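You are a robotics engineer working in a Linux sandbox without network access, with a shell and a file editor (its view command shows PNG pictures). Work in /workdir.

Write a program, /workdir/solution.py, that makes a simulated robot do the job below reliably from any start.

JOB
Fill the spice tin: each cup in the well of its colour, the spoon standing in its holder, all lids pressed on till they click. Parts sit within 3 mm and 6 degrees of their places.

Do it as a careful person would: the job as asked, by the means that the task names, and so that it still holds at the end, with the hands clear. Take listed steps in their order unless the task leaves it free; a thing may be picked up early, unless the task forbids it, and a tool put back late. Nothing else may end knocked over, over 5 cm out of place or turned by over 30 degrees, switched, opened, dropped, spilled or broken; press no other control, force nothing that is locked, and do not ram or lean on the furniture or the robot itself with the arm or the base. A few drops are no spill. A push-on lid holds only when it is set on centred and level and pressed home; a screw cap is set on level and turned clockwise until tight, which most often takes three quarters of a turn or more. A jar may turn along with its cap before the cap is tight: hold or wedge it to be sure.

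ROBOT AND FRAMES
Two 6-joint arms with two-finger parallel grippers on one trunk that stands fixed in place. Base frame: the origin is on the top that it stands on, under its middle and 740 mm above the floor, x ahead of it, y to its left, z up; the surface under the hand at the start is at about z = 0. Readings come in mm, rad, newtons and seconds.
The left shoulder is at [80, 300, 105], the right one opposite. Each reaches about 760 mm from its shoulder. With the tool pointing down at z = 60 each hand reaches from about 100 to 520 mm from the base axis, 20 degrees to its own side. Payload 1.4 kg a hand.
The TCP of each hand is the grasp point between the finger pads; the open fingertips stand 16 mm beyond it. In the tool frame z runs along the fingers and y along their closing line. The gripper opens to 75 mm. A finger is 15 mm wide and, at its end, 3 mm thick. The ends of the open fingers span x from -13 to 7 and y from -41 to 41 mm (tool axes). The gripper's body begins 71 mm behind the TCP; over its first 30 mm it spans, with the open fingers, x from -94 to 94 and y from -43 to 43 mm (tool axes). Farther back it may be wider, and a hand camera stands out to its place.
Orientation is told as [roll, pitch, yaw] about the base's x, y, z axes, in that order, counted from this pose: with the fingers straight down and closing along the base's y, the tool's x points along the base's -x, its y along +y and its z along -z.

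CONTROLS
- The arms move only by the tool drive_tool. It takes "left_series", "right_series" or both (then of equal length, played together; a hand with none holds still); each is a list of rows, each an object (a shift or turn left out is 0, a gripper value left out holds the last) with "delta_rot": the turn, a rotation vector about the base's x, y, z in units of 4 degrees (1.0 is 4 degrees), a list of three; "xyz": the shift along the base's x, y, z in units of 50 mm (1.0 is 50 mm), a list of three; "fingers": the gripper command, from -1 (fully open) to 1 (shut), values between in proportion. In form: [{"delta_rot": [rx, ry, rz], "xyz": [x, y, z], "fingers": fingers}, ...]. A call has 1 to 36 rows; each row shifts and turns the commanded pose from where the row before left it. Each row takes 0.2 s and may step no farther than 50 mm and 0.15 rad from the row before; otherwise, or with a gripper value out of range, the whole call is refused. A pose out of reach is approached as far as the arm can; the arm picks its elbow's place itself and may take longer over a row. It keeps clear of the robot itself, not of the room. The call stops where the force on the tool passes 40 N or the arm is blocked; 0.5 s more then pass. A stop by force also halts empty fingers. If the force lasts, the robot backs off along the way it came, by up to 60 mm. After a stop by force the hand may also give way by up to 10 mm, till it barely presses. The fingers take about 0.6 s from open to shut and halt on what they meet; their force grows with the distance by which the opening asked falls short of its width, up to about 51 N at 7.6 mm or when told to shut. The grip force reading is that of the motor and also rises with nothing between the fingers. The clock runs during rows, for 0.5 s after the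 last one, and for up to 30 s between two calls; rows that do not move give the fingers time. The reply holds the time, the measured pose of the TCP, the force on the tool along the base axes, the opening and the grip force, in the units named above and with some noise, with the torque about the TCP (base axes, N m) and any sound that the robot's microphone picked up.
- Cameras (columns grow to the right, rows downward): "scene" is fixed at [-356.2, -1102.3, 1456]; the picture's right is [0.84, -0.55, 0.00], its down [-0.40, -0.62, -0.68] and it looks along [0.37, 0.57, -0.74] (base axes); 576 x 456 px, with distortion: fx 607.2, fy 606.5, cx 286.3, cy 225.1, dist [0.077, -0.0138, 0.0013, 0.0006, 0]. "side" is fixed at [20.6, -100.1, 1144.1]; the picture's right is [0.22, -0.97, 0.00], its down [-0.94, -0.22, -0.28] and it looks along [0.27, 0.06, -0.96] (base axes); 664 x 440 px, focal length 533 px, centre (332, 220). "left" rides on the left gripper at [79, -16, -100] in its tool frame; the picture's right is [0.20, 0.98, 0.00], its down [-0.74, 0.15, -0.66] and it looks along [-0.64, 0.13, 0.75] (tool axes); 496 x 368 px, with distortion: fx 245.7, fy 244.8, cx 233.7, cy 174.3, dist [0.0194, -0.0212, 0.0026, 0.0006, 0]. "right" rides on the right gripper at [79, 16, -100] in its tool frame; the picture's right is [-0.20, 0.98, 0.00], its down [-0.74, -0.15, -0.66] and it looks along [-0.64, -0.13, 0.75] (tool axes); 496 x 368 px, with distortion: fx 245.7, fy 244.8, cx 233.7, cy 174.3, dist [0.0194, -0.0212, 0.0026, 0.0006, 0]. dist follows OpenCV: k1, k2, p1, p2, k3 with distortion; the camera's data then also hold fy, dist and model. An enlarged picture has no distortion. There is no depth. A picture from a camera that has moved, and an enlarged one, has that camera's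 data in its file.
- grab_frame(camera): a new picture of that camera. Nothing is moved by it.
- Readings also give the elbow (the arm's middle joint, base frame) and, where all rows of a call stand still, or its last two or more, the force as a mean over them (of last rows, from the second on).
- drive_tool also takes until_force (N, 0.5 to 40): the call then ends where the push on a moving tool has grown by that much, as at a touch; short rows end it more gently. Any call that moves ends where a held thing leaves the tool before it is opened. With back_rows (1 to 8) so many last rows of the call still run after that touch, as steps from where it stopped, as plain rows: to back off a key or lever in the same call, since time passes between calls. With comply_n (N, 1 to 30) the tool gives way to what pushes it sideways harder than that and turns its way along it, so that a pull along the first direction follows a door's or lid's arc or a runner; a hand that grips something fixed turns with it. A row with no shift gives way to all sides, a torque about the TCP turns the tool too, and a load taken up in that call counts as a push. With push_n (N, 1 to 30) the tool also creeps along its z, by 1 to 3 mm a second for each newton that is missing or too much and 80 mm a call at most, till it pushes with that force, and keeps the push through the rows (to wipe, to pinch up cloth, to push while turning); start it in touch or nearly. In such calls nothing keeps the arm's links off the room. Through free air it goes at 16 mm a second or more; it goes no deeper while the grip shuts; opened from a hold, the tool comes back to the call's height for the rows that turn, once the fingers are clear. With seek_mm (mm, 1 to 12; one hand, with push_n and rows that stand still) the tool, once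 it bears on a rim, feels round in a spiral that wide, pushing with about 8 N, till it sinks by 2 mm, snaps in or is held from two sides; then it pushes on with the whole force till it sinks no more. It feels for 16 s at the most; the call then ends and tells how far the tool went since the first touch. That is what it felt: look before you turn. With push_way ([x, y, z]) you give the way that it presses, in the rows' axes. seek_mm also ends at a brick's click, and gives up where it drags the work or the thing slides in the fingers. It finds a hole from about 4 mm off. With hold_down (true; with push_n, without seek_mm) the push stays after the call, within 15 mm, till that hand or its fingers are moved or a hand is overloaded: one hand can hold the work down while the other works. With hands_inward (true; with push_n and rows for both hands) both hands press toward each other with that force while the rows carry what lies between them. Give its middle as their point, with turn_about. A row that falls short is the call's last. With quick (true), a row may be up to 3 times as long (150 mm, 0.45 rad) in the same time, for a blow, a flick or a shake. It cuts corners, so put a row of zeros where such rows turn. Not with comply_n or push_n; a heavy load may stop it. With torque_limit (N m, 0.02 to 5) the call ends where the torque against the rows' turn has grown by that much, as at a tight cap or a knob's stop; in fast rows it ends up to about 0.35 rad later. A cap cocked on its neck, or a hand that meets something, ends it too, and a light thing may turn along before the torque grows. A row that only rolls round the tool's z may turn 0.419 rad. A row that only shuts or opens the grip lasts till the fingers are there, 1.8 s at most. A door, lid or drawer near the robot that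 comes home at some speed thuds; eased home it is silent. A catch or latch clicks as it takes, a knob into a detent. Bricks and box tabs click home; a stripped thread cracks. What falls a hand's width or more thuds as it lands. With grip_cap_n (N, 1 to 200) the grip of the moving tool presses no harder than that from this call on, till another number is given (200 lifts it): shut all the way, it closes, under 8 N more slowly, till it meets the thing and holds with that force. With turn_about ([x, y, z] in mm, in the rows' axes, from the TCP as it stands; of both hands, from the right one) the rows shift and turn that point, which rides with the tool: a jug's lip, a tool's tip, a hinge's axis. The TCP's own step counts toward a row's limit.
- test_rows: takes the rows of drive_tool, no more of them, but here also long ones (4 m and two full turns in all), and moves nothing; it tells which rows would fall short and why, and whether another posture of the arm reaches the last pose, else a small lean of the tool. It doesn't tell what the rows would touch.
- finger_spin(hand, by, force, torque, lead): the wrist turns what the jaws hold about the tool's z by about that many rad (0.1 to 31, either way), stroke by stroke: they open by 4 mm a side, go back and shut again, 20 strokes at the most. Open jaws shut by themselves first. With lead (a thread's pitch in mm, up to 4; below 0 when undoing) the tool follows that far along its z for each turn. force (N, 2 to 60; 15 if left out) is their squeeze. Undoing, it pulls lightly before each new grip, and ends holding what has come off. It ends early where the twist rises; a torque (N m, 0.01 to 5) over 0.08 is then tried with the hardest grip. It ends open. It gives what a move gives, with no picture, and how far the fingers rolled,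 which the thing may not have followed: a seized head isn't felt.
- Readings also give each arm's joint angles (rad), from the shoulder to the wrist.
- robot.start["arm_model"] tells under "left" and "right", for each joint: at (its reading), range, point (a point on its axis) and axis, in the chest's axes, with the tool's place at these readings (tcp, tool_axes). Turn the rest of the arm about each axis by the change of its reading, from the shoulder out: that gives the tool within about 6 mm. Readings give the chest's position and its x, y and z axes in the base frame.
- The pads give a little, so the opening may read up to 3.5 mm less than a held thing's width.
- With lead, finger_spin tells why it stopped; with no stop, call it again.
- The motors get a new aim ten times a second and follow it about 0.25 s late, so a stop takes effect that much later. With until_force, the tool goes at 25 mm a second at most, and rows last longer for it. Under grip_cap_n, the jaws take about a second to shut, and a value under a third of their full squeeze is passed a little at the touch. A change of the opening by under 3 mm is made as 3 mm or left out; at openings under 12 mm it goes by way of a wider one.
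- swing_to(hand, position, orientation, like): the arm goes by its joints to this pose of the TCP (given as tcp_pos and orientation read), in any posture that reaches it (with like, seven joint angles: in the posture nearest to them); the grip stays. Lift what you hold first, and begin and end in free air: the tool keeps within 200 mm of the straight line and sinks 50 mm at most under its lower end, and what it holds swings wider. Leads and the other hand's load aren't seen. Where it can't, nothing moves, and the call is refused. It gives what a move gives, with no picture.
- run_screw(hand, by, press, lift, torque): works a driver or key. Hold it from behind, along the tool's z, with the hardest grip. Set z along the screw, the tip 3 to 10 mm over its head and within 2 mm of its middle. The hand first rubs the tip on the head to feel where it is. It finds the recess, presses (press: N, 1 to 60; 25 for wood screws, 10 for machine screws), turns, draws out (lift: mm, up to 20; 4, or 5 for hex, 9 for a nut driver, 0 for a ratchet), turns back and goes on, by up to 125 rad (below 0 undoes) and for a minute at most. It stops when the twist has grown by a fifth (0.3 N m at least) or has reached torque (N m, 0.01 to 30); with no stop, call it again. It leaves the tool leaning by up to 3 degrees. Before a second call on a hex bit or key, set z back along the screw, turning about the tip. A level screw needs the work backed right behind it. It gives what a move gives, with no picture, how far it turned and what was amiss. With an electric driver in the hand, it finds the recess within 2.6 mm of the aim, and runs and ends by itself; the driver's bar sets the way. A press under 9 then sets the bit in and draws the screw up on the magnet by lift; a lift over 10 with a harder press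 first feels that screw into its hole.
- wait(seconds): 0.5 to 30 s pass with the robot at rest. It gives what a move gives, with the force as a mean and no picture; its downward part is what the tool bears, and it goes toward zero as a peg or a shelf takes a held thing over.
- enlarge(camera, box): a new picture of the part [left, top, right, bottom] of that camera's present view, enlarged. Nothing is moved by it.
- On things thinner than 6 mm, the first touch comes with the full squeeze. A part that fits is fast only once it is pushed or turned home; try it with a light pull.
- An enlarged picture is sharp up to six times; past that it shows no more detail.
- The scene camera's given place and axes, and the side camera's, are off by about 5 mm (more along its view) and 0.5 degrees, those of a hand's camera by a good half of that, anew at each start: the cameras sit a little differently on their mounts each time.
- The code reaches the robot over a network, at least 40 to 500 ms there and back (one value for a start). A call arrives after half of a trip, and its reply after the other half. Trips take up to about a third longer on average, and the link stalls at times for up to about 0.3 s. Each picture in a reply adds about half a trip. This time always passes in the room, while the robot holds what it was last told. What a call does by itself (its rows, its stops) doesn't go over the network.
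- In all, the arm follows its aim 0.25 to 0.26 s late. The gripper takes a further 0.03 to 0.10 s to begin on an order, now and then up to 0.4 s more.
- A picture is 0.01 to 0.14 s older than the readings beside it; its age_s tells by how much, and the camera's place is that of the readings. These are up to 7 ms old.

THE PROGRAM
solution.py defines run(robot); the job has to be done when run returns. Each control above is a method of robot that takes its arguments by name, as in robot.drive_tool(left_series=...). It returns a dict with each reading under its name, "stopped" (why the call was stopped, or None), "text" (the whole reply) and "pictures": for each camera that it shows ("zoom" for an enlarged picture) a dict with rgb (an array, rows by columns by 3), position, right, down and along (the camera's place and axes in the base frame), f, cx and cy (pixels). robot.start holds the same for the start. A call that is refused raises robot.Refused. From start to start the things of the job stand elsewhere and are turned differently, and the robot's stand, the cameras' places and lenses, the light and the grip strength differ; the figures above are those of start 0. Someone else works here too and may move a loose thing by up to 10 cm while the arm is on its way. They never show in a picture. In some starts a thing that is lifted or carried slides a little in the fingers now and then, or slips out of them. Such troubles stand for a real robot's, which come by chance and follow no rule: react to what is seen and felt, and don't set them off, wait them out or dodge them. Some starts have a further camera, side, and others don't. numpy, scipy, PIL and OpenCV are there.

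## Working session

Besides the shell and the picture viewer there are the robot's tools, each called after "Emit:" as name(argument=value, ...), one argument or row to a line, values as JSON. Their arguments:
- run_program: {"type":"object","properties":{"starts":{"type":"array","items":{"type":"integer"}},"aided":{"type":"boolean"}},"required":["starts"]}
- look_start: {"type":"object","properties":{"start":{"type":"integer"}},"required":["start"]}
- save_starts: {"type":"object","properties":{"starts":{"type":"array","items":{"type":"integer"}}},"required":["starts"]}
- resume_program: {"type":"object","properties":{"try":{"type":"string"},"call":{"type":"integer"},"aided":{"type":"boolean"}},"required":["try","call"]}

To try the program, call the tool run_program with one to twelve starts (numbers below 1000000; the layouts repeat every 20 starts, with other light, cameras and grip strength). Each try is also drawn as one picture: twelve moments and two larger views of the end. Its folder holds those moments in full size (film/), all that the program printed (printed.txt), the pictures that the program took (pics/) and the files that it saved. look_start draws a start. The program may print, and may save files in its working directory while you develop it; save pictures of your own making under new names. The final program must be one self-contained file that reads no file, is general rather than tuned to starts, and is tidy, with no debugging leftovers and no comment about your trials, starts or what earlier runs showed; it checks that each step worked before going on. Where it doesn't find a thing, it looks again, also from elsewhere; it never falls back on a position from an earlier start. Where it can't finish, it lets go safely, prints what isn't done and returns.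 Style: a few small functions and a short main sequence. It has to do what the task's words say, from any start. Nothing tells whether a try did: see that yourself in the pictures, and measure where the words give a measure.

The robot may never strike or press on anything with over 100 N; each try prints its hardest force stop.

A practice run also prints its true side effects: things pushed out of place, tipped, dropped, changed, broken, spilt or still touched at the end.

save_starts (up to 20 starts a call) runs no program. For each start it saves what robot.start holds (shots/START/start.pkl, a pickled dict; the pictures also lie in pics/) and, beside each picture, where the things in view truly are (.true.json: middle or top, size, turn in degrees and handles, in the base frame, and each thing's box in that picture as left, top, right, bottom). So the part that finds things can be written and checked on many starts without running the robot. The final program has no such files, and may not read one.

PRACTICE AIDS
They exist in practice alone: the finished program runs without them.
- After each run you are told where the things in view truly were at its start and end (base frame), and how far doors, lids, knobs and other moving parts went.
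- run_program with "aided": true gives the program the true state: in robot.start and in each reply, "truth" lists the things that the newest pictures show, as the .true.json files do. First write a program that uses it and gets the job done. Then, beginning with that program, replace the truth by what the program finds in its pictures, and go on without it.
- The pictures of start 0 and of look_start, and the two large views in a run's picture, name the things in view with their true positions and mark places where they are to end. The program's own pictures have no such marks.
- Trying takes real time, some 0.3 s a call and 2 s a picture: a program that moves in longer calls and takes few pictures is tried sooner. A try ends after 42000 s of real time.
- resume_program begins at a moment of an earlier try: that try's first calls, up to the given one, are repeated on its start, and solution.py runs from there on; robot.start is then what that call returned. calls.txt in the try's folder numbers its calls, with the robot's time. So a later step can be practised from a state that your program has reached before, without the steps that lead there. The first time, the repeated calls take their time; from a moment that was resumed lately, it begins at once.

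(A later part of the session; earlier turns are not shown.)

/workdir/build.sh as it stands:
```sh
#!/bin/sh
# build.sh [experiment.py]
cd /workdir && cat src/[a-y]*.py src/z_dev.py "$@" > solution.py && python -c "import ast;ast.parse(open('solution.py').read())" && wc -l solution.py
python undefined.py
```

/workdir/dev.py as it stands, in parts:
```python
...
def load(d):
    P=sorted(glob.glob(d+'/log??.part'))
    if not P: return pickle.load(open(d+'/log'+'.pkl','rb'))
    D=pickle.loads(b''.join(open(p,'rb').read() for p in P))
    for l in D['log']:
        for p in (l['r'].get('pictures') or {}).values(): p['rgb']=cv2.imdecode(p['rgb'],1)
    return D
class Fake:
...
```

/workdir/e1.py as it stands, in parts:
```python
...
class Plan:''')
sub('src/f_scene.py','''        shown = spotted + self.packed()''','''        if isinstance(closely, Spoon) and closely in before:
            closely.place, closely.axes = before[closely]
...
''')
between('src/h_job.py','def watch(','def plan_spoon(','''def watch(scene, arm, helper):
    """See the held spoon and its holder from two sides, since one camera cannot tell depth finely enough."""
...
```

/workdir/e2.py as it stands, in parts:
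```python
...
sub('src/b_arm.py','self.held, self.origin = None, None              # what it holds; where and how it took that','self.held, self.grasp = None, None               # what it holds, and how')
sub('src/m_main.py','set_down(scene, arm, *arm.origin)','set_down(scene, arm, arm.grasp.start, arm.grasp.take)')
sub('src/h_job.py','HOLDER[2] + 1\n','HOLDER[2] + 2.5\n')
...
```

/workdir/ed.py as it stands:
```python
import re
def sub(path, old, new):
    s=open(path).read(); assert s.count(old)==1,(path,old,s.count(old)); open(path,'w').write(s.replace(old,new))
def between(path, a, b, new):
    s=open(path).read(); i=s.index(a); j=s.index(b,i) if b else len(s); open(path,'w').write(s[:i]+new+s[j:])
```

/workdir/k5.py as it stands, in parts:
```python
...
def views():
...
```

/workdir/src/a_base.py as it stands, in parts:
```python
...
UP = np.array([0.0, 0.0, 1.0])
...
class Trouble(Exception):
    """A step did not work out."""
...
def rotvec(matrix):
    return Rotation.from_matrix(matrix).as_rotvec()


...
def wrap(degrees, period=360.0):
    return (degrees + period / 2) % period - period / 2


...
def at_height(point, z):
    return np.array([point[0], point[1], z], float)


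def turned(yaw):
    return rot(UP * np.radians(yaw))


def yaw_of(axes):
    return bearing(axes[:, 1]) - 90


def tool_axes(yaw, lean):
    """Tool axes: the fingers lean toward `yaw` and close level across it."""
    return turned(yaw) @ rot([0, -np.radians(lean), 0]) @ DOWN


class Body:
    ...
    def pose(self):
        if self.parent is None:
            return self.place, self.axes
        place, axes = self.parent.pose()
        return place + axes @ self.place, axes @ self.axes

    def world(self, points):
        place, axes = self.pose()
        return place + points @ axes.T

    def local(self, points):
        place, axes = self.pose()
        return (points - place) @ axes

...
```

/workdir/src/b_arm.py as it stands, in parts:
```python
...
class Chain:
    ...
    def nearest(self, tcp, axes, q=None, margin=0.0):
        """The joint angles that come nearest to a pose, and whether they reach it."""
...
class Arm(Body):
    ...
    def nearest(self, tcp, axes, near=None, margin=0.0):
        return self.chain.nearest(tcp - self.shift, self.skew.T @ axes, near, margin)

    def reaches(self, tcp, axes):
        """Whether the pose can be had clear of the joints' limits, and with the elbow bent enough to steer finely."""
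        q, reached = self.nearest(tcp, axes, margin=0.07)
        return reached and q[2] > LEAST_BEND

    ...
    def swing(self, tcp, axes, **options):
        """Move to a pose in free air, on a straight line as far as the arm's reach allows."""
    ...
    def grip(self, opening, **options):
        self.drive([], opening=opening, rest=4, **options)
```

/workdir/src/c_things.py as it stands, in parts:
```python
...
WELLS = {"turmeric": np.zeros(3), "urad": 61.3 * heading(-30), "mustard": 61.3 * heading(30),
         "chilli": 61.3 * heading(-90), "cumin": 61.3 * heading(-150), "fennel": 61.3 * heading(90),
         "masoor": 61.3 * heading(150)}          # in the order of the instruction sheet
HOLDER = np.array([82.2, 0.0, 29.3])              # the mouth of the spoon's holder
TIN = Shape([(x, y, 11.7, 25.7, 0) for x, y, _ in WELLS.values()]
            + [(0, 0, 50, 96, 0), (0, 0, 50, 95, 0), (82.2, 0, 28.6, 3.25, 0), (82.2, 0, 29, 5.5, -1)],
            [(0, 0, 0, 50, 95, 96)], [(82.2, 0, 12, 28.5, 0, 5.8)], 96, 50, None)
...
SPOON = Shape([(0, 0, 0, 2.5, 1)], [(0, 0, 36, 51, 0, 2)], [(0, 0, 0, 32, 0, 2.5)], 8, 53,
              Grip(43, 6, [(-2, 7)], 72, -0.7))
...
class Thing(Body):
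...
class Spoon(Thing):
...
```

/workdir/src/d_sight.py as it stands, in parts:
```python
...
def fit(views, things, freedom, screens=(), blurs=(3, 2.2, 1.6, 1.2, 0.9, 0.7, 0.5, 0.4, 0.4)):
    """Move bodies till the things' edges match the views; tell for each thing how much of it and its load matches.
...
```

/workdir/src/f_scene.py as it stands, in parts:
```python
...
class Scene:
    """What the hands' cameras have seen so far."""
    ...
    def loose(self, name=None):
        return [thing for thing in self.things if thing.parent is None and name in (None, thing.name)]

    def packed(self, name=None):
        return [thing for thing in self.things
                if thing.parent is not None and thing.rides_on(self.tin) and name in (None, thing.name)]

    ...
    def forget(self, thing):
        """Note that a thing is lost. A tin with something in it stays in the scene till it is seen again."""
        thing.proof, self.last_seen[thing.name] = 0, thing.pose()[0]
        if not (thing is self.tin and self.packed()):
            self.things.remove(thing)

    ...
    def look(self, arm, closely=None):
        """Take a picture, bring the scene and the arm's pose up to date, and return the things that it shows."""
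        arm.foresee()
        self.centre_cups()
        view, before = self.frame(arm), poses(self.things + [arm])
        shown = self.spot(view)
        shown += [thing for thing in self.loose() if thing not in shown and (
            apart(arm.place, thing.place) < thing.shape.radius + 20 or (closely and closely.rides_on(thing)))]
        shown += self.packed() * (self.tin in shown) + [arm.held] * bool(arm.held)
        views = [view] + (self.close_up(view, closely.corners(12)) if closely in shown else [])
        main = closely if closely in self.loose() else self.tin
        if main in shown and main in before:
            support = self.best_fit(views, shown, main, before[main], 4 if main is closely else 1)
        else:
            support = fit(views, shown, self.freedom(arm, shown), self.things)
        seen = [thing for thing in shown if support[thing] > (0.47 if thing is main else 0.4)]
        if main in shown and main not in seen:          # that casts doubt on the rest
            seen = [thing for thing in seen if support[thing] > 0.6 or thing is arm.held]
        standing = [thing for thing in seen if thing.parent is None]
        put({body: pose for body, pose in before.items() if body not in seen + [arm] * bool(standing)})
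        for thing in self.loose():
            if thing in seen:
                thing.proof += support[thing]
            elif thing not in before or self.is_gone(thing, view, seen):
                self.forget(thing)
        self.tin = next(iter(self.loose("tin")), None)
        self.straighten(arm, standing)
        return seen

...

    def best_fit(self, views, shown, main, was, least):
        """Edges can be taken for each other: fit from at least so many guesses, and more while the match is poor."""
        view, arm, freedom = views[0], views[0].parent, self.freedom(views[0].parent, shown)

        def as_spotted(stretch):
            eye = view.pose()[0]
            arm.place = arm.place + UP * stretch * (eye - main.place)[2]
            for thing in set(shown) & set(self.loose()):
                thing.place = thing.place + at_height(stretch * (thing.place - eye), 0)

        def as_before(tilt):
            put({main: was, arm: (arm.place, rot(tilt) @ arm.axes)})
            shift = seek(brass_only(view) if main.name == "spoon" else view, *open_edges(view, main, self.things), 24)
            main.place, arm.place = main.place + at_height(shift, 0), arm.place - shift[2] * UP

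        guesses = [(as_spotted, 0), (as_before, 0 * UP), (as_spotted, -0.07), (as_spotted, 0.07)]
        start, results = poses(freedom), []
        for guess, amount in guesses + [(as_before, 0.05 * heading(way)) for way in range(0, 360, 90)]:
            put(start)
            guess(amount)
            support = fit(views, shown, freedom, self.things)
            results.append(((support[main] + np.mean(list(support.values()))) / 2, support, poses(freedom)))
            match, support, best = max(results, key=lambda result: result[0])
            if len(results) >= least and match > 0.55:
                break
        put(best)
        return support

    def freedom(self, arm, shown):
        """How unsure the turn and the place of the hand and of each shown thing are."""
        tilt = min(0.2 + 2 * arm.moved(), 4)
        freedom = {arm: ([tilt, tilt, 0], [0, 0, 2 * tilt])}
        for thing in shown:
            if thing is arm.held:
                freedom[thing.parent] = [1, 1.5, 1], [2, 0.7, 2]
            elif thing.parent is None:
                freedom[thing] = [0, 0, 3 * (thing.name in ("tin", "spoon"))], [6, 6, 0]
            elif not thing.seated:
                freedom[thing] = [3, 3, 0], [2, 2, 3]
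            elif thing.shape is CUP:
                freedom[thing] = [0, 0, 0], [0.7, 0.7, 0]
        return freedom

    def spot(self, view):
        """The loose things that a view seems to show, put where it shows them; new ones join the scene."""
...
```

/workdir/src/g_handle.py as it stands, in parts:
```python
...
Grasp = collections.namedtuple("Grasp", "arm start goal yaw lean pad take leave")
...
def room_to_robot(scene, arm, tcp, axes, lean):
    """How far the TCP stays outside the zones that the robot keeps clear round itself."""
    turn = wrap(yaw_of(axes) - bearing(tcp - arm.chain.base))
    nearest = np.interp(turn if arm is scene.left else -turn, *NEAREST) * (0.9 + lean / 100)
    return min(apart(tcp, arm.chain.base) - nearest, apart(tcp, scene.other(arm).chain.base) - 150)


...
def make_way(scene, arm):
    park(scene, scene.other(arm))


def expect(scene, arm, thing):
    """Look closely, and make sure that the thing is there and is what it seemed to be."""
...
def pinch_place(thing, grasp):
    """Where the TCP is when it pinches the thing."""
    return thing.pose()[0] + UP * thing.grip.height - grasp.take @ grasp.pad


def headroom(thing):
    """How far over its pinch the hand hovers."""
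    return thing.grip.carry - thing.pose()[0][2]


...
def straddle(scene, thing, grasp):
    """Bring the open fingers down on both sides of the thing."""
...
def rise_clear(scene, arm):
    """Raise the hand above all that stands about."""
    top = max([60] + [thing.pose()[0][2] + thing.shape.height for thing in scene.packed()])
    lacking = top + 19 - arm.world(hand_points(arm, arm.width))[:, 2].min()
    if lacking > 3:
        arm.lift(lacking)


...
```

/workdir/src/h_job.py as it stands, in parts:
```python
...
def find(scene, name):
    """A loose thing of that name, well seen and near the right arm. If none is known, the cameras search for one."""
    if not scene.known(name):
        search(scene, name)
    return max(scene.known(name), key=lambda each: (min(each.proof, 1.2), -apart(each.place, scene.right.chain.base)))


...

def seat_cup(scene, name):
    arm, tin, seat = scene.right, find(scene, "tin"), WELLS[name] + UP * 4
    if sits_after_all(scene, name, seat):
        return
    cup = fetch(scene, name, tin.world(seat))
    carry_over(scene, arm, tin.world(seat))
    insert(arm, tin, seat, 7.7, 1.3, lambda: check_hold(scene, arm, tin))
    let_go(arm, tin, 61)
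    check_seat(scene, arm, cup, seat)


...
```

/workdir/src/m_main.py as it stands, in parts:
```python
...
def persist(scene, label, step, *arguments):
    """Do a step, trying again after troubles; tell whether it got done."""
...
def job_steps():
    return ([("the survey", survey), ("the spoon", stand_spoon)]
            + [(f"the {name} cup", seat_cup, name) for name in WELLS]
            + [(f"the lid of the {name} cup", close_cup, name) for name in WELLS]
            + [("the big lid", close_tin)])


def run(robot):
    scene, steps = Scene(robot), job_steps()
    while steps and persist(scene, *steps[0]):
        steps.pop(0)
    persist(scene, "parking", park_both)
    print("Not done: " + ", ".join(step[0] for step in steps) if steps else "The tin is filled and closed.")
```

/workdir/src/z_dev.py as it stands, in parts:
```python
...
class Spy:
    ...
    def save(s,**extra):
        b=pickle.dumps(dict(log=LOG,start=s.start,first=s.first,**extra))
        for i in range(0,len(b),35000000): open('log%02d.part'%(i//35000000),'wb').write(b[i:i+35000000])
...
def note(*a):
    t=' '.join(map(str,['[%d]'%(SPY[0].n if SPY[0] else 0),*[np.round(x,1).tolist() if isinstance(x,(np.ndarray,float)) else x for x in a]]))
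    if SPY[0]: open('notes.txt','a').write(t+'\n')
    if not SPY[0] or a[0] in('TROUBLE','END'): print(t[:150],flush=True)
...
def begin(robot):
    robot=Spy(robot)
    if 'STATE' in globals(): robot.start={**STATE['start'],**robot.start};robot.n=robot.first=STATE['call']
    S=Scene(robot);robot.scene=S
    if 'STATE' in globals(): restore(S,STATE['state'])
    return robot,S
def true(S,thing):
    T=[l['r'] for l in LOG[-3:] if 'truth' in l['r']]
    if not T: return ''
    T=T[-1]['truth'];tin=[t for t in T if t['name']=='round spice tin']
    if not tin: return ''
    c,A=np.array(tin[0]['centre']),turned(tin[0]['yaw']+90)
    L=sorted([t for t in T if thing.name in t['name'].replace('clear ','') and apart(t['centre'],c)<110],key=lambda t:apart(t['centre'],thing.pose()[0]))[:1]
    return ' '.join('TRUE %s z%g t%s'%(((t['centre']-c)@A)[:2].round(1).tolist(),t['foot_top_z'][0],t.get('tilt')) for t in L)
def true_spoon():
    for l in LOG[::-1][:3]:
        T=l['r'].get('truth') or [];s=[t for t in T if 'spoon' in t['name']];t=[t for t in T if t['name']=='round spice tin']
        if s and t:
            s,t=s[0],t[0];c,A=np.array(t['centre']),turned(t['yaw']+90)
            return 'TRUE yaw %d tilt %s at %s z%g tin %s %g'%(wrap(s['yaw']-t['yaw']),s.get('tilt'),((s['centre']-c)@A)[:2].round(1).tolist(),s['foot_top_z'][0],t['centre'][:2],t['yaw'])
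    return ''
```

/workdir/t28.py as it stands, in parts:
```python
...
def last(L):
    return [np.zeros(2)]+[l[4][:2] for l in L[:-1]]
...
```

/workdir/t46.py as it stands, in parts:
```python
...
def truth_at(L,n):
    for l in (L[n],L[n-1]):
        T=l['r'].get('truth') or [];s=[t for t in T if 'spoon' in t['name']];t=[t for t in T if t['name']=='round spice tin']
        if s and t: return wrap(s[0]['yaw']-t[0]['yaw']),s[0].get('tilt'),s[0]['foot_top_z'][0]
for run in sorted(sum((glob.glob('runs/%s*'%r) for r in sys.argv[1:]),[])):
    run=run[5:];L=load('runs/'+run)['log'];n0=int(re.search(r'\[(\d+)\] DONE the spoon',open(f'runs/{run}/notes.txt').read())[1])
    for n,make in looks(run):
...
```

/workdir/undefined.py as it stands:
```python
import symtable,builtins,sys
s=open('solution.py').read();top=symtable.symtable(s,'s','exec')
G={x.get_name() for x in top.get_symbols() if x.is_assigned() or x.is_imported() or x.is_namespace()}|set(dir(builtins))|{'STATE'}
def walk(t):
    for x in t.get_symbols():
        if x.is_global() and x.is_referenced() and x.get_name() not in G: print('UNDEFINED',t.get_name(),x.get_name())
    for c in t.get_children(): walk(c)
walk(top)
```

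```bash
cd /workdir && cat > t47.py <<'EOF'
from show import *
import re
for run in sys.argv[1:]:
    run=glob.glob('runs/'+run.replace('s','_start'))[0];L=load(run)['log'];last=None
    N={}
    for l in open(run+'/notes.txt'):
        m=re.match(r'\[(\d+)\] (.*)',l);N[int(m[1])]=m[2][:34]
    print(run)
    for i,e in enumerate(L):
        T=e['r'].get('truth') or [];s=[t for t in T if 'spoon' in t['name']];t=[t for t in T if t['name']=='round spice tin']
        if s and t and i>100:
            s,t=s[0],t[0];now=(int(wrap(s['yaw']-t['yaw'])),s.get('tilt'),s['foot_top_z'][0])
            if last is None or abs(now[0]-last[0])>1 or abs(now[1]-last[1])>1:
                k=min([n for n in N if n>=i+1],default=max(N));print(' ',i+1,e['name'],now,((s['centre']-np.array(t['centre']))@turned(t['yaw']+90))[:2].round(1),t['centre'],t['yaw'],t.get('tilt'),k,N[k]);last=now
EOF
python t47.py 041s135 041s134 041s132 044s222
```

```text
runs/041_start135
  102 grab_frame (55, 0, 21.0) [82.1 -0.3] [382.0, -100.0, 25.0] -87.0 0 105 sunk [-0.1, -0.4, -1.2] [-0.1, -0.
  106 drive_tool (55, 4, 12.0) [83.2  1.6] [382.0, -100.0, 25.0] -87.0 0 109 seated spoon [0.1, -0.2, 0.7] 2.2 
  210 drive_tool (48, 5, 12.0) [83.2  1.6] [382.0, -100.0, 25.0] -87.0 0 213 fetch mustard [261.2, 69.2, 4.0] 1
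  247 drive_tool (52, 6, 11.0) [83.1  0.1] [384.0, -100.0, 25.0] -88.0 0 250 relay chilli [357.4, 169.5, 4.0] [
  843 drive_tool (52, 3, 12.0) [82.1  1.1] [384.0, -100.0, 25.0] -88.0 0 849 settled [-0.5, -0.9, 13.1]
  845 drive_tool (55, 5, 11.0) [83.1  1.1] [384.0, -100.0, 25.0] -88.0 0 849 settled [-0.5, -0.9, 13.1]
  846 drive_tool (55, 2, 12.0) [82.1  1.1] [384.0, -100.0, 25.0] -88.0 0 849 settled [-0.5, -0.9, 13.1]
  847 drive_tool (56, 5, 12.0) [83.1  1.1] [384.0, -100.0, 25.0] -88.0 0 849 settled [-0.5, -0.9, 13.1]
  848 drive_tool (56, 3, 12.0) [82.1  1.1] [384.0, -100.0, 25.0] -88.0 0 849 settled [-0.5, -0.9, 13.1]
  849 drive_tool (56, 5, 12.0) [83.1  1.1] [384.0, -100.0, 25.0] -88.0 0 849 settled [-0.5, -0.9, 13.1]
  856 drive_tool (58, 5, 12.0) [83.1  1.1] [384.0, -100.0, 25.0] -88.0 0 858 settled [0.4, -0.3, 14.1]
  863 drive_tool (59, 0, 12.0) [81.1  1.2] [384.0, -100.0, 25.0] -88.0 0 863 settled [-0.4, 0.1, 13.1]
runs/041_start134
  102 drive_tool (63, 1, 33.0) [81.   1.6] [385.0, -101.0, 25.0] -89.0 0 102 settled [-1.0, 1.2, 9.3]
  243 drive_tool (64, 4, 12.0) [83.   1.6] [385.0, -101.0, 25.0] -89.0 0 247 settled [0.9, 0.3, 12.8]
  257 drive_tool (61, 5, 11.0) [83.   0.6] [386.0, -101.0, 25.0] -89.0 0 260 relay chilli [359.8, 182.5, 4.0] [
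  898 drive_tool (62, 7, 11.0) [83.   0.6] [386.0, -101.0, 25.0] -89.0 0 906 settled [-1.1, -0.2, 11.5]
  899 drive_tool (63, 5, 12.0) [83.   0.6] [386.0, -101.0, 25.0] -89.0 0 906 settled [-1.1, -0.2, 11.5]
  900 drive_tool (65, 5, 12.0) [83.   0.6] [386.0, -101.0, 25.0] -89.0 0 906 settled [-1.1, -0.2, 11.5]
  902 drive_tool (67, 6, 11.0) [83.   0.6] [386.0, -101.0, 25.0] -89.0 0 906 settled [-1.1, -0.2, 11.5]
  908 drive_tool (68, 4, 12.0) [82.   0.6] [386.0, -101.0, 25.0] -89.0 0 909 sunk [-0.1, 0.0, 1.8] [-0.6, -0.7]
runs/041_start132
  102 enlarge (64, 2, 12.0) [82.4  0.6] [375.0, -151.0, 25.0] -96.0 0 102 over turmeric [2.4, 1.4, 17.1] -1.
  154 drive_tool (64, 0, 12.0) [81.4  0.5] [375.0, -151.0, 25.0] -96.0 0 157 relay urad [353.2, 235.3, 4.0] [18
  214 drive_tool (44, 6, 12.0) [82.3  1.6] [375.0, -151.0, 25.0] -96.0 0 217 fetch mustard [221.6, 51.2, 4.0] 1
  248 drive_tool (42, 5, 12.0) [82.4  0.6] [375.0, -151.0, 25.0] -96.0 0 250 sunk [-0.7, -0.2, 0.3] [0.8, 0.2] 
  251 drive_tool (44, 5, 11.0) [82.7 -0.9] [377.0, -151.0, 25.0] -97.0 0 254 relay chilli [334.2, 133.4, 4.0] [
  832 drive_tool (46, 5, 12.0) [82.6  0.1] [377.0, -151.0, 25.0] -97.0 0 832 settled [0.2, -1.0, 14.2]
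  839 drive_tool (48, 6, 11.0) [82.6  0.1] [377.0, -151.0, 25.0] -97.0 0 839 settled [0.5, -0.8, 12.8]
runs/044_start222
  102 drive_tool (45, 0, 12.0) [81.2 -0.1] [393.0, -105.0, 25.0] -80.0 0 105 seated spoon [-1.6, -0.9, 0.3] 1.4
  239 drive_tool (45, 2, 12.0) [82.4  0.7] [393.0, -105.0, 25.0] -80.0 0 245 settled [-0.0, 0.4, 13.3]
  248 drive_tool (45, 4, 12.0) [83.4  0.5] [393.0, -105.0, 25.0] -80.0 0 250 sunk [1.2, 0.7, 0.8] [0.5, 0.8] [4
  683 drive_tool (47, 5, 11.0) [83.  -1.4] [394.0, -105.0, 25.0] -80.0 0 685 press 10 [1.0, -0.7, 18.2] [402.4,
  861 drive_tool (50, 6, 11.0) [84.2 -0.6] [394.0, -105.0, 25.0] -80.0 0 865 settled [0.3, -0.3, 13.7]
  863 drive_tool (50, 0, 12.0) [81.2 -0.1] [394.0, -105.0, 25.0] -80.0 0 865 settled [0.3, -0.3, 13.7]
  865 drive_tool (50, 6, 11.0) [83.4  0.5] [394.0, -105.0, 25.0] -80.0 0 865 settled [0.3, -0.3, 13.7]
  867 drive_tool (51, 0, 12.0) [82.2 -0.3] [394.0, -105.0, 25.0] -80.0 0 868 sunk [1.0, 0.1, 1.7] [-1.2, -0.5] 
```

```bash
cd /workdir; cp -r src src_v4b; python - <<'EOF'
from ed import sub
f='src/f_scene.py'
sub(f,'''        """Note that a thing is lost. A tin with something in it stays in the scene till it is seen again."""
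        thing.proof, self.last_seen[thing.name] = 0, thing.pose()[0]
        if not (thing is self.tin and self.packed()):
''','''        """Note that a thing is lost. A tin and what sits in it stay in the scene till they are seen again."""
        thing.proof, self.last_seen[thing.name] = 0, thing.pose()[0]
        if not (self.packed() if thing is self.tin else thing.seated):
''')
sub(f,'''        main = closely if closely in self.loose() else self.tin
        if main in shown and main in before:
            support = self.best_fit(views, shown, main, before[main], 4 if main is closely else 1)
        else:
            support = fit(views, shown, self.freedom(arm, shown), self.things)
''','''        main, freedom = closely if closely in self.loose() else self.tin, self.freedom(arm, shown, closely)
        if main in shown and main in before:
            support = self.best_fit(views, shown, freedom, main, before[main], 4 if main is closely else 1)
        else:
            support = fit(views, shown, freedom, self.things)
''')
sub(f,'def best_fit(self, views, shown, main, was, least):','def best_fit(self, views, shown, freedom, main, was, least):')
sub(f,'view, arm, freedom = views[0], views[0].parent, self.freedom(views[0].parent, shown)','view, arm = views[0], views[0].parent')
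sub(f,'def freedom(self, arm, shown):','def freedom(self, arm, shown, closely):')
sub(f,'''                freedom[thing] = [0, 0, 0], [0.7, 0.7, 0]
''','''                freedom[thing] = [0, 0, 0], [0.7, 0.7, 0]
            elif thing is closely:
                freedom[thing] = [4, 4, 15], [0, 0, 0]
''')
f='src/h_job.py'
sub(f,'''def seat_cup(scene, name):
''','''def plan_twist(scene, spoon):
    """How the right hand can pinch the standing spoon's bowl, by its faces or else by its edges, and turn it square."""
    arm, foot, off = scene.right, spoon.pose()[0], wrap(yaw_of(spoon.axes))
    for across, lean in itertools.product((90, 0, -90), (25, 30, 20, 35, 15)):
        yaw = yaw_of(scene.tin.axes) + across
        turn = 0 if across and abs(off) < 25 else off          # so much the pads' faces turn it by themselves
        ends = tool_axes(yaw + turn, lean), tool_axes(yaw, lean)
        grasp = Grasp(arm, foot, foot, yaw, lean, np.array([-1.5, 0, 16]), *ends)
        tcp = pinch_place(spoon, grasp)
        if all(arm.reaches(tcp + UP * rise, axes) and room_to_robot(scene, arm, tcp, axes, lean) > 0
               for axes in ends for rise in (0, headroom(spoon))):
            return grasp
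    raise Trouble("there is no way to turn the spoon")


def twist(arm, grasp):
    """Pinch lightly, turn about the pinch point, and let go."""
    opening = arm.width
    try:
        arm.grip(0, grip_cap_n=8)
        note("pinched", arm.width, true_spoon())
        if not np.allclose(grasp.take, grasp.leave):
            arm.swing(arm.world(grasp.pad) - grasp.leave @ grasp.pad, grasp.leave)
        if not 2 < arm.width < 17:
            raise Trouble("the fingers missed the spoon")
    finally:
        arm.grip(opening)


def square_spoon(scene):
    """Turn the standing spoon till its bowl faces the middle of the tin."""
    arm, tin, spoon = scene.right, find(scene, "tin"), scene.packed("spoon")[0]
    make_way(scene, arm)
    for _ in range(2):
        grasp = plan_twist(scene, spoon)
        arm.swing(pinch_place(spoon, grasp) + UP * headroom(spoon), grasp.take, opening=25)
        expect(scene, arm, tin)
        scene.look(arm, spoon)
        note("twist", grasp.lean, grasp.yaw, yaw_of(tin.axes), wrap(yaw_of(spoon.axes)), true_spoon())
    straddle(scene, spoon, grasp)
    twist(arm, grasp)
    note("twisted", wrap(yaw_of(arm.axes) - yaw_of(tin.axes)), tin.local(arm.world(grasp.pad)))
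    spoon.axes = np.eye(3)
    rise_clear(scene, arm)
    expect(scene, arm, spoon)
    note("squared", np.degrees(rotvec(spoon.axes)), true_spoon())
    if abs(wrap(yaw_of(spoon.axes))) > 9:
        raise Trouble("the spoon does not face the middle of the tin")


def seat_cup(scene, name):
''')
f='src/m_main.py'
sub(f,'''    return ([("the survey", survey), ("the spoon", stand_spoon)]
            + [(f"the {name} cup", seat_cup, name) for name in WELLS]
''','''    """The spoon is squared twice, since the fingers brush it as they set in the cups beside it."""
    return ([("the survey", survey), ("the spoon", stand_spoon), ("squaring the spoon", square_spoon)]
            + [(f"the {name} cup", seat_cup, name) for name in WELLS]
            + [("squaring the spoon again", square_spoon)]
''')
sub(f,'''    scene, steps = Scene(robot), job_steps()
    while steps and persist(scene, *steps[0]):
        steps.pop(0)
    persist(scene, "parking", park_both)
    print("Not done: " + ", ".join(step[0] for step in steps) if steps else "The tin is filled and closed.")
''','''    scene, undone, stuck = Scene(robot), [], False
    for label, step, *arguments in job_steps():
        if stuck or not persist(scene, label, step, *arguments):
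            undone.append(label)
            stuck |= step is not square_spoon          # no other step builds on that one
    persist(scene, "parking", park_both)
    print("Not done: " + ", ".join(undone) if undone else "The tin is filled and closed.")
''')
EOF
cat > x5.py <<'EOF'
def run(robot):
    robot,S=begin(robot)
    try:
        done=[t.name for t in S.packed() if t.seated]+['lid of the '+t.parent.name for t in S.packed('lid') if t.seated]+['survey']*('STATE' in globals())
        steps=job_steps();k=max([i+1 for i,s in enumerate(steps) if s[0][4:].replace(' cup','') in done],default=0);undone=[]
        for s in steps[k:globals().get('UPTO',99)]:
            if not persist(S,*s):
                undone.append(s[0])
                if s[1] is not square_spoon: break
        persist(S,'parking',park_both)
        note('END',undone)
    finally: robot.save()
EOF
./build.sh x5.py
```

```text
1640 solution.py
```

```bash
cd /workdir && cat > t48.py <<'EOF'
from show import *
def one(S,place,yaw,offs):
    S.tin=Thing('tin',TIN,at_height(place,0),turned(yaw));row=[]
    for off in offs:
        sp=Spoon('spoon',SPOON,at_height(HOLDER,12),turned(off),S.tin)
        try: g=plan_twist(S,sp);row.append('%d/%d'%(round(g.yaw-yaw),g.lean))
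        except Trouble: row.append('--')
    return ' '.join('%-7s'%r for r in row)
offs=(-90,-30,0,30,45,60,77);print(offs)
for n in range(20):
    st=pickle.load(open(f'shots/{n}/start.pkl','rb'));S=Scene(Fake(st))
    T=[t for f in glob.glob(f'shots/{n}/pics/*.true.json') for t in json.load(open(f))['things'] if t['name']=='round spice tin'][0]
    print('%2d'%n,T['centre'][:2],'%4d'%(T['yaw']+90),one(S,T['centre'],T['yaw']+90,offs))
for p in [(213,-107),(260,-130),(300,-100),(470,-100),(450,-60),(300,-300),(460,-300),(260,-300)]: print(p,one(S,p,0,offs))
EOF
python t48.py
```

```text
(-90, -30, 0, 30, 45, 60, 77)
 0 [377.0, -86.0]    6 90/25   90/25   90/25   0/25    0/25    0/25    0/25   
 1 [345.0, -199.0]    1 90/25   90/25   90/25   0/25    0/25    0/25    0/25   
 2 [393.0, -106.0]   10 90/30   90/35   0/25    0/25    0/25    0/25    0/25   
 3 [388.0, -107.0]   -1 90/25   90/25   90/25   0/25    0/25    0/25    0/25   
 4 [361.0, -272.0]    1 90/25   90/25   90/20   0/25    0/25    0/25    0/25   
 5 [378.0, -204.0]   -2 90/25   90/25   90/25   0/25    0/25    0/25    0/25   
 6 [384.0, -300.0]    2 --      0/25    0/25    0/25    0/25    0/25    0/25   
 7 [332.0, -100.0]    0 90/25   90/25   90/25   0/25    0/25    0/25    0/25   
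 8 [406.0, -83.0]    2 90/30   90/30   90/30   0/25    0/25    0/25    0/25   
 9 [404.0, -248.0]    2 --      0/25    0/25    0/25    0/25    0/25    0/25   
10 [312.0, -303.0]    3 90/25   90/25   90/25   0/25    0/25    0/25    0/25   
11 [400.0, -115.0]   -8 90/25   90/25   90/25   0/25    0/25    0/25    0/25   
12 [375.0, -151.0]   -6 90/25   90/25   90/25   0/25    0/25    0/25    0/25   
13 [359.0, -201.0]   11 90/25   90/25   90/20   0/25    0/25    0/25    0/25   
14 [385.0, -101.0]    1 90/25   90/25   90/25   0/25    0/25    0/25    0/25   
15 [383.0, -100.0]    3 90/25   90/25   90/25   0/25    0/25    0/25    0/25   
16 [402.0, -98.0]    0 90/25   90/25   90/25   0/25    0/25    0/25    0/25   
17 [407.0, -197.0]    0 90/25   90/30   90/35   0/25    0/25    0/25    0/25   
18 [382.0, -113.0]   -2 90/25   90/25   90/25   0/25    0/25    0/25    0/25   
19 [310.0, -105.0]    5 90/25   90/25   90/25   0/25    0/25    0/25    0/25   
(213, -107) 90/25   90/25   90/25   90/25   90/25   0/25    0/25   
(260, -130) 90/25   90/25   90/25   90/25   90/15   0/25    0/25   
(300, -100) 90/25   90/25   90/25   90/20   0/25    0/25    0/25   
(470, -100) --      --      0/30    0/30    0/30    0/35    --     
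(450, -60) --      --      0/30    0/30    0/30    0/35    --     
(300, -300) 90/25   90/25   90/25   0/25    0/25    0/25    0/25   
(460, -300) --      0/25    0/25    0/25    0/25    0/30    --     
(260, -300) 90/25   90/25   90/25   0/25    0/25    0/25    0/25   
```

```bash
cd /workdir && cat > t49.py <<'EOF'
from show import *
st=pickle.load(open(f'shots/0/start.pkl','rb'));S=Scene(Fake(st));R=S.right
for p,y in [((393,-106),10),((384,-300),2),((404,-248),2),((407,-197),0),((385,-101),1)]:
    tin=Thing('tin',TIN,at_height(p,0),turned(y));P=tin.world(at_height(HOLDER,55));print(p)
    for lean in (15,25,35,45):
        row=[]
        for psi in (90,75):
          for h in (0,40,60):
            ax=tool_axes(y+psi,lean);q,ok=R.nearest(P+UP*h-ax@[-1.5,0,16],ax);row.append('%s e%.2f w%.2f'%('ok' if R.reaches(P+UP*h-ax@[-1.5,0,16],ax) else '--',q[2],q[3]))
        print('  ',lean,' | '.join(row))
EOF
python t49.py
```

```text
(393, -106)
   15 ok e0.95 w1.35 | -- e0.69 w1.54 | -- e0.25 w1.54 | ok e1.01 w1.25 | ok e0.78 w1.44 | -- e0.60 w1.54
   25 ok e1.05 w1.27 | ok e0.85 w1.45 | -- e0.69 w1.54 | ok e1.20 w1.09 | ok e1.03 w1.26 | ok e0.91 w1.35
   35 ok e1.14 w1.21 | ok e0.96 w1.38 | -- e0.84 w1.47 | ok e1.37 w0.94 | ok e1.22 w1.10 | ok e1.13 w1.18
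   45 ok e1.20 w1.17 | ok e1.05 w1.33 | ok e0.95 w1.42 | ok e1.51 w0.79 | ok e1.38 w0.94 | ok e1.30 w1.02
(384, -300)
   15 ok e1.33 w1.28 | ok e1.17 w1.44 | -- e1.07 w1.53 | ok e1.38 w1.19 | ok e1.22 w1.35 | ok e1.12 w1.44
   25 ok e1.31 w1.32 | -- e1.15 w1.48 | -- e1.04 w1.54 | ok e1.43 w1.16 | ok e1.28 w1.32 | ok e1.19 w1.40
   35 ok e1.27 w1.39 | -- e1.11 w1.54 | -- e1.00 w1.54 | ok e1.47 w1.14 | ok e1.33 w1.30 | ok e1.24 w1.38
   45 -- e1.21 w1.50 | -- e1.05 w1.54 | -- e0.92 w1.54 | ok e1.50 w1.15 | ok e1.36 w1.30 | ok e1.28 w1.38
(404, -248)
   15 ok e1.19 w1.30 | -- e1.01 w1.47 | -- e0.89 w1.54 | ok e1.24 w1.21 | ok e1.07 w1.38 | -- e0.95 w1.47
   25 ok e1.21 w1.30 | -- e1.03 w1.47 | -- e0.91 w1.54 | ok e1.34 w1.13 | ok e1.18 w1.29 | ok e1.08 w1.38
   35 ok e1.21 w1.33 | -- e1.04 w1.49 | -- e0.92 w1.54 | ok e1.42 w1.07 | ok e1.28 w1.22 | ok e1.19 w1.30
   45 ok e1.19 w1.39 | -- e1.03 w1.54 | -- e0.92 w1.54 | ok e1.49 w1.02 | ok e1.36 w1.17 | ok e1.28 w1.25
(407, -197)
   15 ok e1.13 w1.29 | ok e0.94 w1.46 | -- e0.80 w1.54 | ok e1.18 w1.20 | ok e1.00 w1.37 | ok e0.87 w1.47
   25 ok e1.20 w1.24 | ok e1.02 w1.41 | -- e0.90 w1.50 | ok e1.33 w1.07 | ok e1.17 w1.23 | ok e1.07 w1.32
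   35 ok e1.25 w1.21 | ok e1.09 w1.37 | ok e0.98 w1.46 | ok e1.46 w0.95 | ok e1.32 w1.10 | ok e1.23 w1.19
   45 ok e1.28 w1.21 | ok e1.14 w1.36 | ok e1.04 w1.45 | ok e1.57 w0.84 | ok e1.45 w0.99 | ok e1.37 w1.06
(385, -101)
   15 ok e1.07 w1.26 | ok e0.86 w1.44 | -- e0.71 w1.54 | ok e1.12 w1.18 | ok e0.92 w1.35 | ok e0.79 w1.46
   25 ok e1.22 w1.14 | ok e1.04 w1.30 | ok e0.93 w1.40 | ok e1.34 w0.98 | ok e1.18 w1.14 | ok e1.08 w1.23
   35 ok e1.34 w1.03 | ok e1.19 w1.19 | ok e1.09 w1.27 | ok e1.52 w0.79 | ok e1.39 w0.95 | ok e1.31 w1.03
   45 ok e1.44 w0.93 | ok e1.31 w1.08 | ok e1.23 w1.16 | ok e1.69 w0.60 | ok e1.57 w0.75 | ok e1.50 w0.83
```

```bash
cd /workdir && python - <<'EOF'
from ed import sub
f='src/h_job.py'
sub(f,'''    """How the right hand can pinch the standing spoon's bowl, by its faces or else by its edges, and turn it square."""
    arm, foot, off = scene.right, spoon.pose()[0], wrap(yaw_of(spoon.axes))
    for across, lean in itertools.product((90, 0, -90), (25, 30, 20, 35, 15)):
        yaw = yaw_of(scene.tin.axes) + across
        turn = 0 if across and abs(off) < 25 else off          # so much the pads' faces turn it by themselves
        ends = tool_axes(yaw + turn, lean), tool_axes(yaw, lean)
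        grasp = Grasp(arm, foot, foot, yaw, lean, np.array([-1.5, 0, 16]), *ends)
        tcp = pinch_place(spoon, grasp)
        if all(arm.reaches(tcp + UP * rise, axes) and room_to_robot(scene, arm, tcp, axes, lean) > 0
               for axes in ends for rise in (0, headroom(spoon))):
            return grasp
''','''    """How the right hand can pinch the standing spoon's bowl and turn it square.

    A pinch on its faces is best, as it pulls a bowl that stands askew into line; else its edges have to do."""
    arm, foot, off = scene.right, spoon.pose()[0], wrap(yaw_of(spoon.axes))
    for (across, askew), lean in itertools.product(((90, 15), (90, 30), (0, 0)), (25, 30, 20, 35, 15)):
        yaw = yaw_of(scene.tin.axes) + across
        take, leave = tool_axes(yaw + off - askew, lean), tool_axes(yaw, lean)
        grasp = Grasp(arm, foot, foot, yaw, lean, np.array([-1.5, 0, 16]), take, leave)
        tcp = pinch_place(spoon, grasp)
        if all(arm.reaches(tcp + UP * rise, axes) and room_to_robot(scene, arm, tcp, axes, lean) > 0
               for axes, rise in ((take, headroom(spoon)), (take, 0), (leave, 0), (leave, 25))):
            return grasp
''')
sub(f,'''        if not np.allclose(grasp.take, grasp.leave):
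            arm.swing(arm.world(grasp.pad) - grasp.leave @ grasp.pad, grasp.leave)
        if not 2 < arm.width < 17:
            raise Trouble("the fingers missed the spoon")
''','''        if not 2 < arm.width < 17:
            raise Trouble("the fingers missed the spoon")
        arm.swing(arm.world(grasp.pad) - grasp.leave @ grasp.pad, grasp.leave)
        note("turned", arm.width, true_spoon())
''')
EOF
python t48.py && ./build.sh x5.py
```

```text
(-90, -30, 0, 30, 45, 60, 77)
 0 [377.0, -86.0]    6 90/25   90/25   90/25   90/25   0/25    0/25    0/25   
 1 [345.0, -199.0]    1 90/25   90/25   90/25   90/15   90/15   0/25    0/25   
 2 [393.0, -106.0]   10 90/25   90/25   90/25   0/25    0/25    0/25    0/25   
 3 [388.0, -107.0]   -1 90/25   90/25   90/25   90/25   0/25    0/25    0/25   
 4 [361.0, -272.0]    1 90/25   90/25   90/25   90/20   0/25    0/25    0/25   
 5 [378.0, -204.0]   -2 90/25   90/25   90/25   90/25   0/25    0/25    0/25   
 6 [384.0, -300.0]    2 90/25   90/25   90/25   0/25    0/25    0/25    0/25   
 7 [332.0, -100.0]    0 90/25   90/25   90/25   90/25   90/25   0/25    0/25   
 8 [406.0, -83.0]    2 90/25   90/25   90/25   90/30   0/25    0/25    0/25   
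 9 [404.0, -248.0]    2 90/25   90/25   90/25   0/25    0/25    0/25    0/25   
10 [312.0, -303.0]    3 90/25   90/25   90/25   90/25   0/25    0/25    0/25   
11 [400.0, -115.0]   -8 90/25   90/25   90/25   90/25   0/25    0/25    0/25   
12 [375.0, -151.0]   -6 90/25   90/25   90/25   90/30   90/30   0/25    0/25   
13 [359.0, -201.0]   11 90/25   90/25   90/25   90/20   0/25    0/25    0/25   
14 [385.0, -101.0]    1 90/25   90/25   90/25   90/25   0/25    0/25    0/25   
15 [383.0, -100.0]    3 90/25   90/25   90/25   90/25   0/25    0/25    0/25   
16 [402.0, -98.0]    0 90/25   90/25   90/25   90/25   0/25    0/25    0/25   
17 [407.0, -197.0]    0 90/25   90/25   90/25   90/35   0/25    0/25    0/25   
18 [382.0, -113.0]   -2 90/25   90/25   90/25   90/25   0/25    0/25    0/25   
19 [310.0, -105.0]    5 90/25   90/25   90/25   90/25   90/25   0/25    0/25   
(213, -107) 90/25   90/25   90/25   90/25   90/25   90/25   90/20  
(260, -130) 90/25   90/25   90/25   90/25   90/25   90/15   0/25   
(300, -100) 90/25   90/25   90/25   90/25   90/20   90/20   0/25   
(470, -100) --      --      0/30    0/30    0/30    0/35    --     
(450, -60) --      --      0/30    0/30    0/30    0/35    --     
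(300, -300) 90/25   90/25   90/25   90/15   90/15   0/25    0/25   
(460, -300) --      0/25    0/25    0/25    0/25    0/30    --     
(260, -300) 90/25   90/25   90/25   90/15   90/15   0/25    0/25   
1641 solution.py
```

Emit:
run_program(
  starts=[300,306,302,318],
  aided=true,
)

```text
start 300: the program ran to its end; ended at 1053 s after 523 calls; force stops 0; side effects: none; picture: runs/049_start300/film.png
truly, at the start (base frame, mm): round spice tin middle [377.0, -86.0, 25.0], turned -84.0 degrees; little brass spoon middle [447.0, 369.0, 30.0], turned -90.0 degrees; mustard cup middle [237.0, 94.0, 25.0], turned -90.0 degrees; masoor cup middle [237.0, 186.0, 25.0], turned -90.0 degrees; turmeric cup middle [238.0, 278.0, 25.0], turned -90.0 degrees; fennel cup middle [239.0, 370.0, 25.0], turned -90.0 degrees; cumin cup middle [341.0, 94.0, 25.0], turned -90.0 degrees; chilli cup middle [341.0, 186.0, 25.0], turned -90.0 degrees; urad cup middle [342.0, 278.0, 25.0], turned -90.0 degrees; clear cup lid middle [343.0, 370.0, 16.0], turned -90.0 degrees; clear cup lid middle [445.0, 93.0, 16.0], turned -90.0 degrees; clear cup lid middle [445.0, 185.0, 16.0], turned -90.0 degrees; clear cup lid middle [446.0, 277.0, 16.0], turned -90.0 degrees; clear cup lid middle [221.0, -308.0, 16.0], turned -84.0 degrees; clear cup lid middle [324.0, -297.0, 16.0], turned -84.0 degrees; clear cup lid middle [427.0, -285.0, 16.0], turned -84.0 degrees
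truly, at the end (base frame, mm): round spice tin middle [375.0, -84.0, 25.0], turned -86.0 degrees; mustard cup middle [426.0, -49.0, 25.0], turned -105.0 degrees; masoor cup middle [237.0, 186.0, 25.0], turned -90.0 degrees; turmeric cup middle [375.0, -84.0, 25.0], turned 159.0 degrees; fennel cup middle [238.0, 370.0, 25.0], turned -90.0 degrees; cumin cup middle [340.0, 93.0, 25.0], turned -90.0 degrees; chilli cup middle [379.0, -145.0, 25.0], turned -179.0 degrees; urad cup middle [430.0, -111.0, 25.0], turned 148.0 degrees; clear cup lid middle [342.0, 369.0, 16.0], turned -90.0 degrees; clear cup lid middle [444.0, 93.0, 16.0], turned -90.0 degrees; clear cup lid middle [445.0, 185.0, 16.0], turned -90.0 degrees; clear cup lid middle [445.0, 277.0, 16.0], turned -90.0 degrees; clear cup lid middle [221.0, -308.0, 16.0], turned -84.0 degrees; clear cup lid middle [324.0, -297.0, 16.0], turned -84.0 degrees; clear cup lid middle [427.0, -285.0, 16.0], turned -84.0 degrees; big window lid middle [341.0, -471.0, 30.0], turned -84.0 degrees
[312] TROUBLE the chilli cup: stopped in row 8 (right hand): the held thing left the tool; the commanded pose is now the measured one
[318] TROUBLE the chilli cup: the chilli is not to be seen
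[358] TROUBLE the chilli cup: stopped in row 15 (right hand): the held thing left the tool; the commanded pose is now the measured one
[367] TROUBLE the chilli cup: the chilli is not to be seen
[444] TROUBLE the chilli cup: the chilli is not to be found
[522] TROUBLE the chilli cup: the chilli is not to be found
[523] END ['the chilli cup']

start 306: the program ran to its end; ended at 1347 s after 828 calls; force stops 0; side effects: none; picture: runs/049_start306/film.png
truly, at the start (base frame, mm): round spice tin middle [384.0, -300.0, 25.0], turned -88.0 degrees; little brass spoon middle [439.0, 176.0, 30.0], turned -87.0 degrees; mustard cup middle [245.0, -111.0, 25.0], turned -87.0 degrees; masoor cup middle [240.0, -19.0, 25.0], turned -87.0 degrees; turmeric cup middle [236.0, 73.0, 25.0], turned -87.0 degrees; fennel cup middle [231.0, 165.0, 25.0], turned -87.0 degrees; cumin cup middle [349.0, -105.0, 25.0], turned -87.0 degrees; chilli cup middle [344.0, -14.0, 25.0], turned -87.0 degrees; urad cup middle [339.0, 78.0, 25.0], turned -87.0 degrees; clear cup lid middle [335.0, 170.0, 16.0], turned -87.0 degrees; clear cup lid middle [453.0, -100.0, 16.0], turned -87.0 degrees; clear cup lid middle [448.0, -8.0, 16.0], turned -87.0 degrees; clear cup lid middle [443.0, 84.0, 16.0], turned -87.0 degrees; clear cup lid middle [243.0, -489.0, 16.0], turned -90.0 degrees; clear cup lid middle [347.0, -488.0, 16.0], turned -90.0 degrees; clear cup lid middle [451.0, -488.0, 16.0], turned -90.0 degrees
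truly, at the end (base frame, mm): round spice tin middle [386.0, -301.0, 25.0], turned -89.0 degrees; little brass spoon middle [468.0, -299.0, 38.0], turned -89.0 degrees; mustard cup middle [438.0, -270.0, 25.0], turned -82.0 degrees; masoor cup middle [332.0, -272.0, 25.0], turned -171.0 degrees; turmeric cup middle [386.0, -300.0, 25.0], turned -155.0 degrees; fennel cup middle [385.0, -240.0, 25.0], turned 147.0 degrees; cumin cup middle [333.0, -333.0, 25.0], turned -111.0 degrees; chilli cup middle [388.0, -362.0, 25.0], turned -57.0 degrees; urad cup middle [439.0, -330.0, 25.0], turned -150.0 degrees; clear cup lid middle [333.0, -333.0, 53.0], turned 170.0 degrees; clear cup lid middle [439.0, -330.0, 53.0], turned -119.0 degrees; clear cup lid middle [388.0, -362.0, 53.0], turned -137.0 degrees; clear cup lid middle [385.0, -240.0, 53.0], turned -167.0 degrees; clear cup lid middle [332.0, -272.0, 53.0], turned -36.0 degrees; clear cup lid middle [386.0, -300.0, 53.0], turned -52.0 degrees; clear cup lid middle [438.0, -270.0, 53.0], turned -60.0 degrees
[248] TROUBLE the cumin cup: the cumin is not to be seen
[721] TROUBLE the big lid: stopped in row 6 (right hand): the held thing left the tool; the commanded pose is now the measured one
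[785] TROUBLE the big lid: the big lid is not to be found
[796] TROUBLE the big lid: stopped in row 7 (right hand): the held thing left the tool; the commanded pose is now the measured one
[828] END []

start 302: the program ran to its end; ended at 1404 s after 920 calls; force stops 0; side effects: none; picture: runs/049_start302/film.png
truly, at the start (base frame, mm): round spice tin middle [393.0, -106.0, 25.0], turned -80.0 degrees; little brass spoon middle [450.0, 373.0, 30.0], turned -88.0 degrees; mustard cup middle [252.0, 90.0, 25.0], turned -88.0 degrees; masoor cup middle [248.0, 182.0, 25.0], turned -88.0 degrees; turmeric cup middle [245.0, 274.0, 25.0], turned -88.0 degrees; fennel cup middle [241.0, 366.0, 25.0], turned -88.0 degrees; cumin cup middle [356.0, 94.0, 25.0], turned -88.0 degrees; chilli cup middle [352.0, 186.0, 25.0], turned -88.0 degrees; urad cup middle [349.0, 278.0, 25.0], turned -88.0 degrees; clear cup lid middle [345.0, 369.0, 16.0], turned -88.0 degrees; clear cup lid middle [460.0, 98.0, 16.0], turned -88.0 degrees; clear cup lid middle [456.0, 189.0, 16.0], turned -88.0 degrees; clear cup lid middle [453.0, 281.0, 16.0], turned -88.0 degrees; clear cup lid middle [247.0, -294.0, 16.0], turned -92.0 degrees; clear cup lid middle [351.0, -297.0, 16.0], turned -92.0 degrees; clear cup lid middle [455.0, -300.0, 16.0], turned -92.0 degrees
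truly, at the end (base frame, mm): round spice tin middle [393.0, -105.0, 25.0], turned -80.0 degrees; little brass spoon middle [475.0, -91.0, 38.0], turned -80.0 degrees; mustard cup middle [441.0, -65.0, 25.0], turned -94.0 degrees; masoor cup middle [336.0, -86.0, 25.0], turned 146.0 degrees; turmeric cup middle [392.0, -105.0, 25.0], turned 179.0 degrees; fennel cup middle [382.0, -46.0, 25.0], turned -140.0 degrees; cumin cup middle [346.0, -146.0, 25.0], turned -168.0 degrees; chilli cup middle [403.0, -165.0, 25.0], turned -123.0 degrees; urad cup middle [450.0, -127.0, 25.0], turned 145.0 degrees; clear cup lid middle [382.0, -46.0, 53.0], turned 161.0 degrees; clear cup lid middle [441.0, -65.0, 53.0], turned -163.0 degrees; clear cup lid middle [403.0, -165.0, 53.0], turned 175.0 degrees; clear cup lid middle [346.0, -146.0, 53.0], turned 167.0 degrees; clear cup lid middle [336.0, -86.0, 53.0], turned -48.0 degrees; clear cup lid middle [392.0, -105.0, 53.0], turned -63.0 degrees; clear cup lid middle [450.0, -127.0, 53.0], turned -68.0 degrees
[140] TROUBLE the turmeric cup: the turmeric is not where it was
[920] END []

start 318: the program ran to its end; ended at 1932 s after 974 calls; force stops 0; side effects: none; picture: runs/049_start318/film.png
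truly, at the start (base frame, mm): round spice tin middle [382.0, -113.0, 25.0], turned -92.0 degrees; little brass spoon middle [443.0, 346.0, 30.0], turned -90.0 degrees; mustard cup middle [236.0, 69.0, 25.0], turned -90.0 degrees; masoor cup middle [235.0, 161.0, 25.0], turned -90.0 degrees; turmeric cup middle [235.0, 253.0, 25.0], turned -90.0 degrees; fennel cup middle [235.0, 345.0, 25.0], turned -90.0 degrees; cumin cup middle [340.0, 70.0, 25.0], turned -90.0 degrees; chilli cup middle [339.0, 162.0, 25.0], turned -90.0 degrees; urad cup middle [339.0, 254.0, 25.0], turned -90.0 degrees; clear cup lid middle [339.0, 346.0, 16.0], turned -90.0 degrees; clear cup lid middle [444.0, 70.0, 16.0], turned -90.0 degrees; clear cup lid middle [443.0, 162.0, 16.0], turned -90.0 degrees; clear cup lid middle [443.0, 254.0, 16.0], turned -90.0 degrees; clear cup lid middle [234.0, -294.0, 16.0], turned -89.0 degrees; clear cup lid middle [338.0, -291.0, 16.0], turned -89.0 degrees; clear cup lid middle [442.0, -289.0, 16.0], turned -89.0 degrees
truly, at the end (base frame, mm): round spice tin middle [384.0, -113.0, 25.0], turned -92.0 degrees; little brass spoon middle [466.0, -116.0, 38.0], turned -92.0 degrees; mustard cup middle [438.0, -84.0, 25.0], turned -106.0 degrees; masoor cup middle [333.0, -81.0, 25.0], turned 137.0 degrees; turmeric cup middle [384.0, -114.0, 25.0], turned 175.0 degrees; fennel cup middle [386.0, -53.0, 25.0], turned -142.0 degrees; cumin cup middle [330.0, -142.0, 25.0], turned -130.0 degrees; chilli cup middle [382.0, -174.0, 25.0], turned -130.0 degrees; urad cup middle [437.0, -145.0, 25.0], turned 138.0 degrees; clear cup lid middle [333.0, -81.0, 53.0], turned 166.0 degrees; clear cup lid middle [382.0, -174.0, 53.0], turned -173.0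 degrees; clear cup lid middle [386.0, -53.0, 53.0], turned -158.0 degrees; clear cup lid middle [330.0, -142.0, 53.0], turned 171.0 degrees; clear cup lid middle [384.0, -114.0, 53.0], turned -47.0 degrees; clear cup lid middle [437.0, -145.0, 53.0], turned -68.0 degrees; clear cup lid middle [438.0, -84.0, 53.0], turned -61.0 degrees
[760] TROUBLE the lid of the cumin cup: the lid is not to be seen
[974] END []
```

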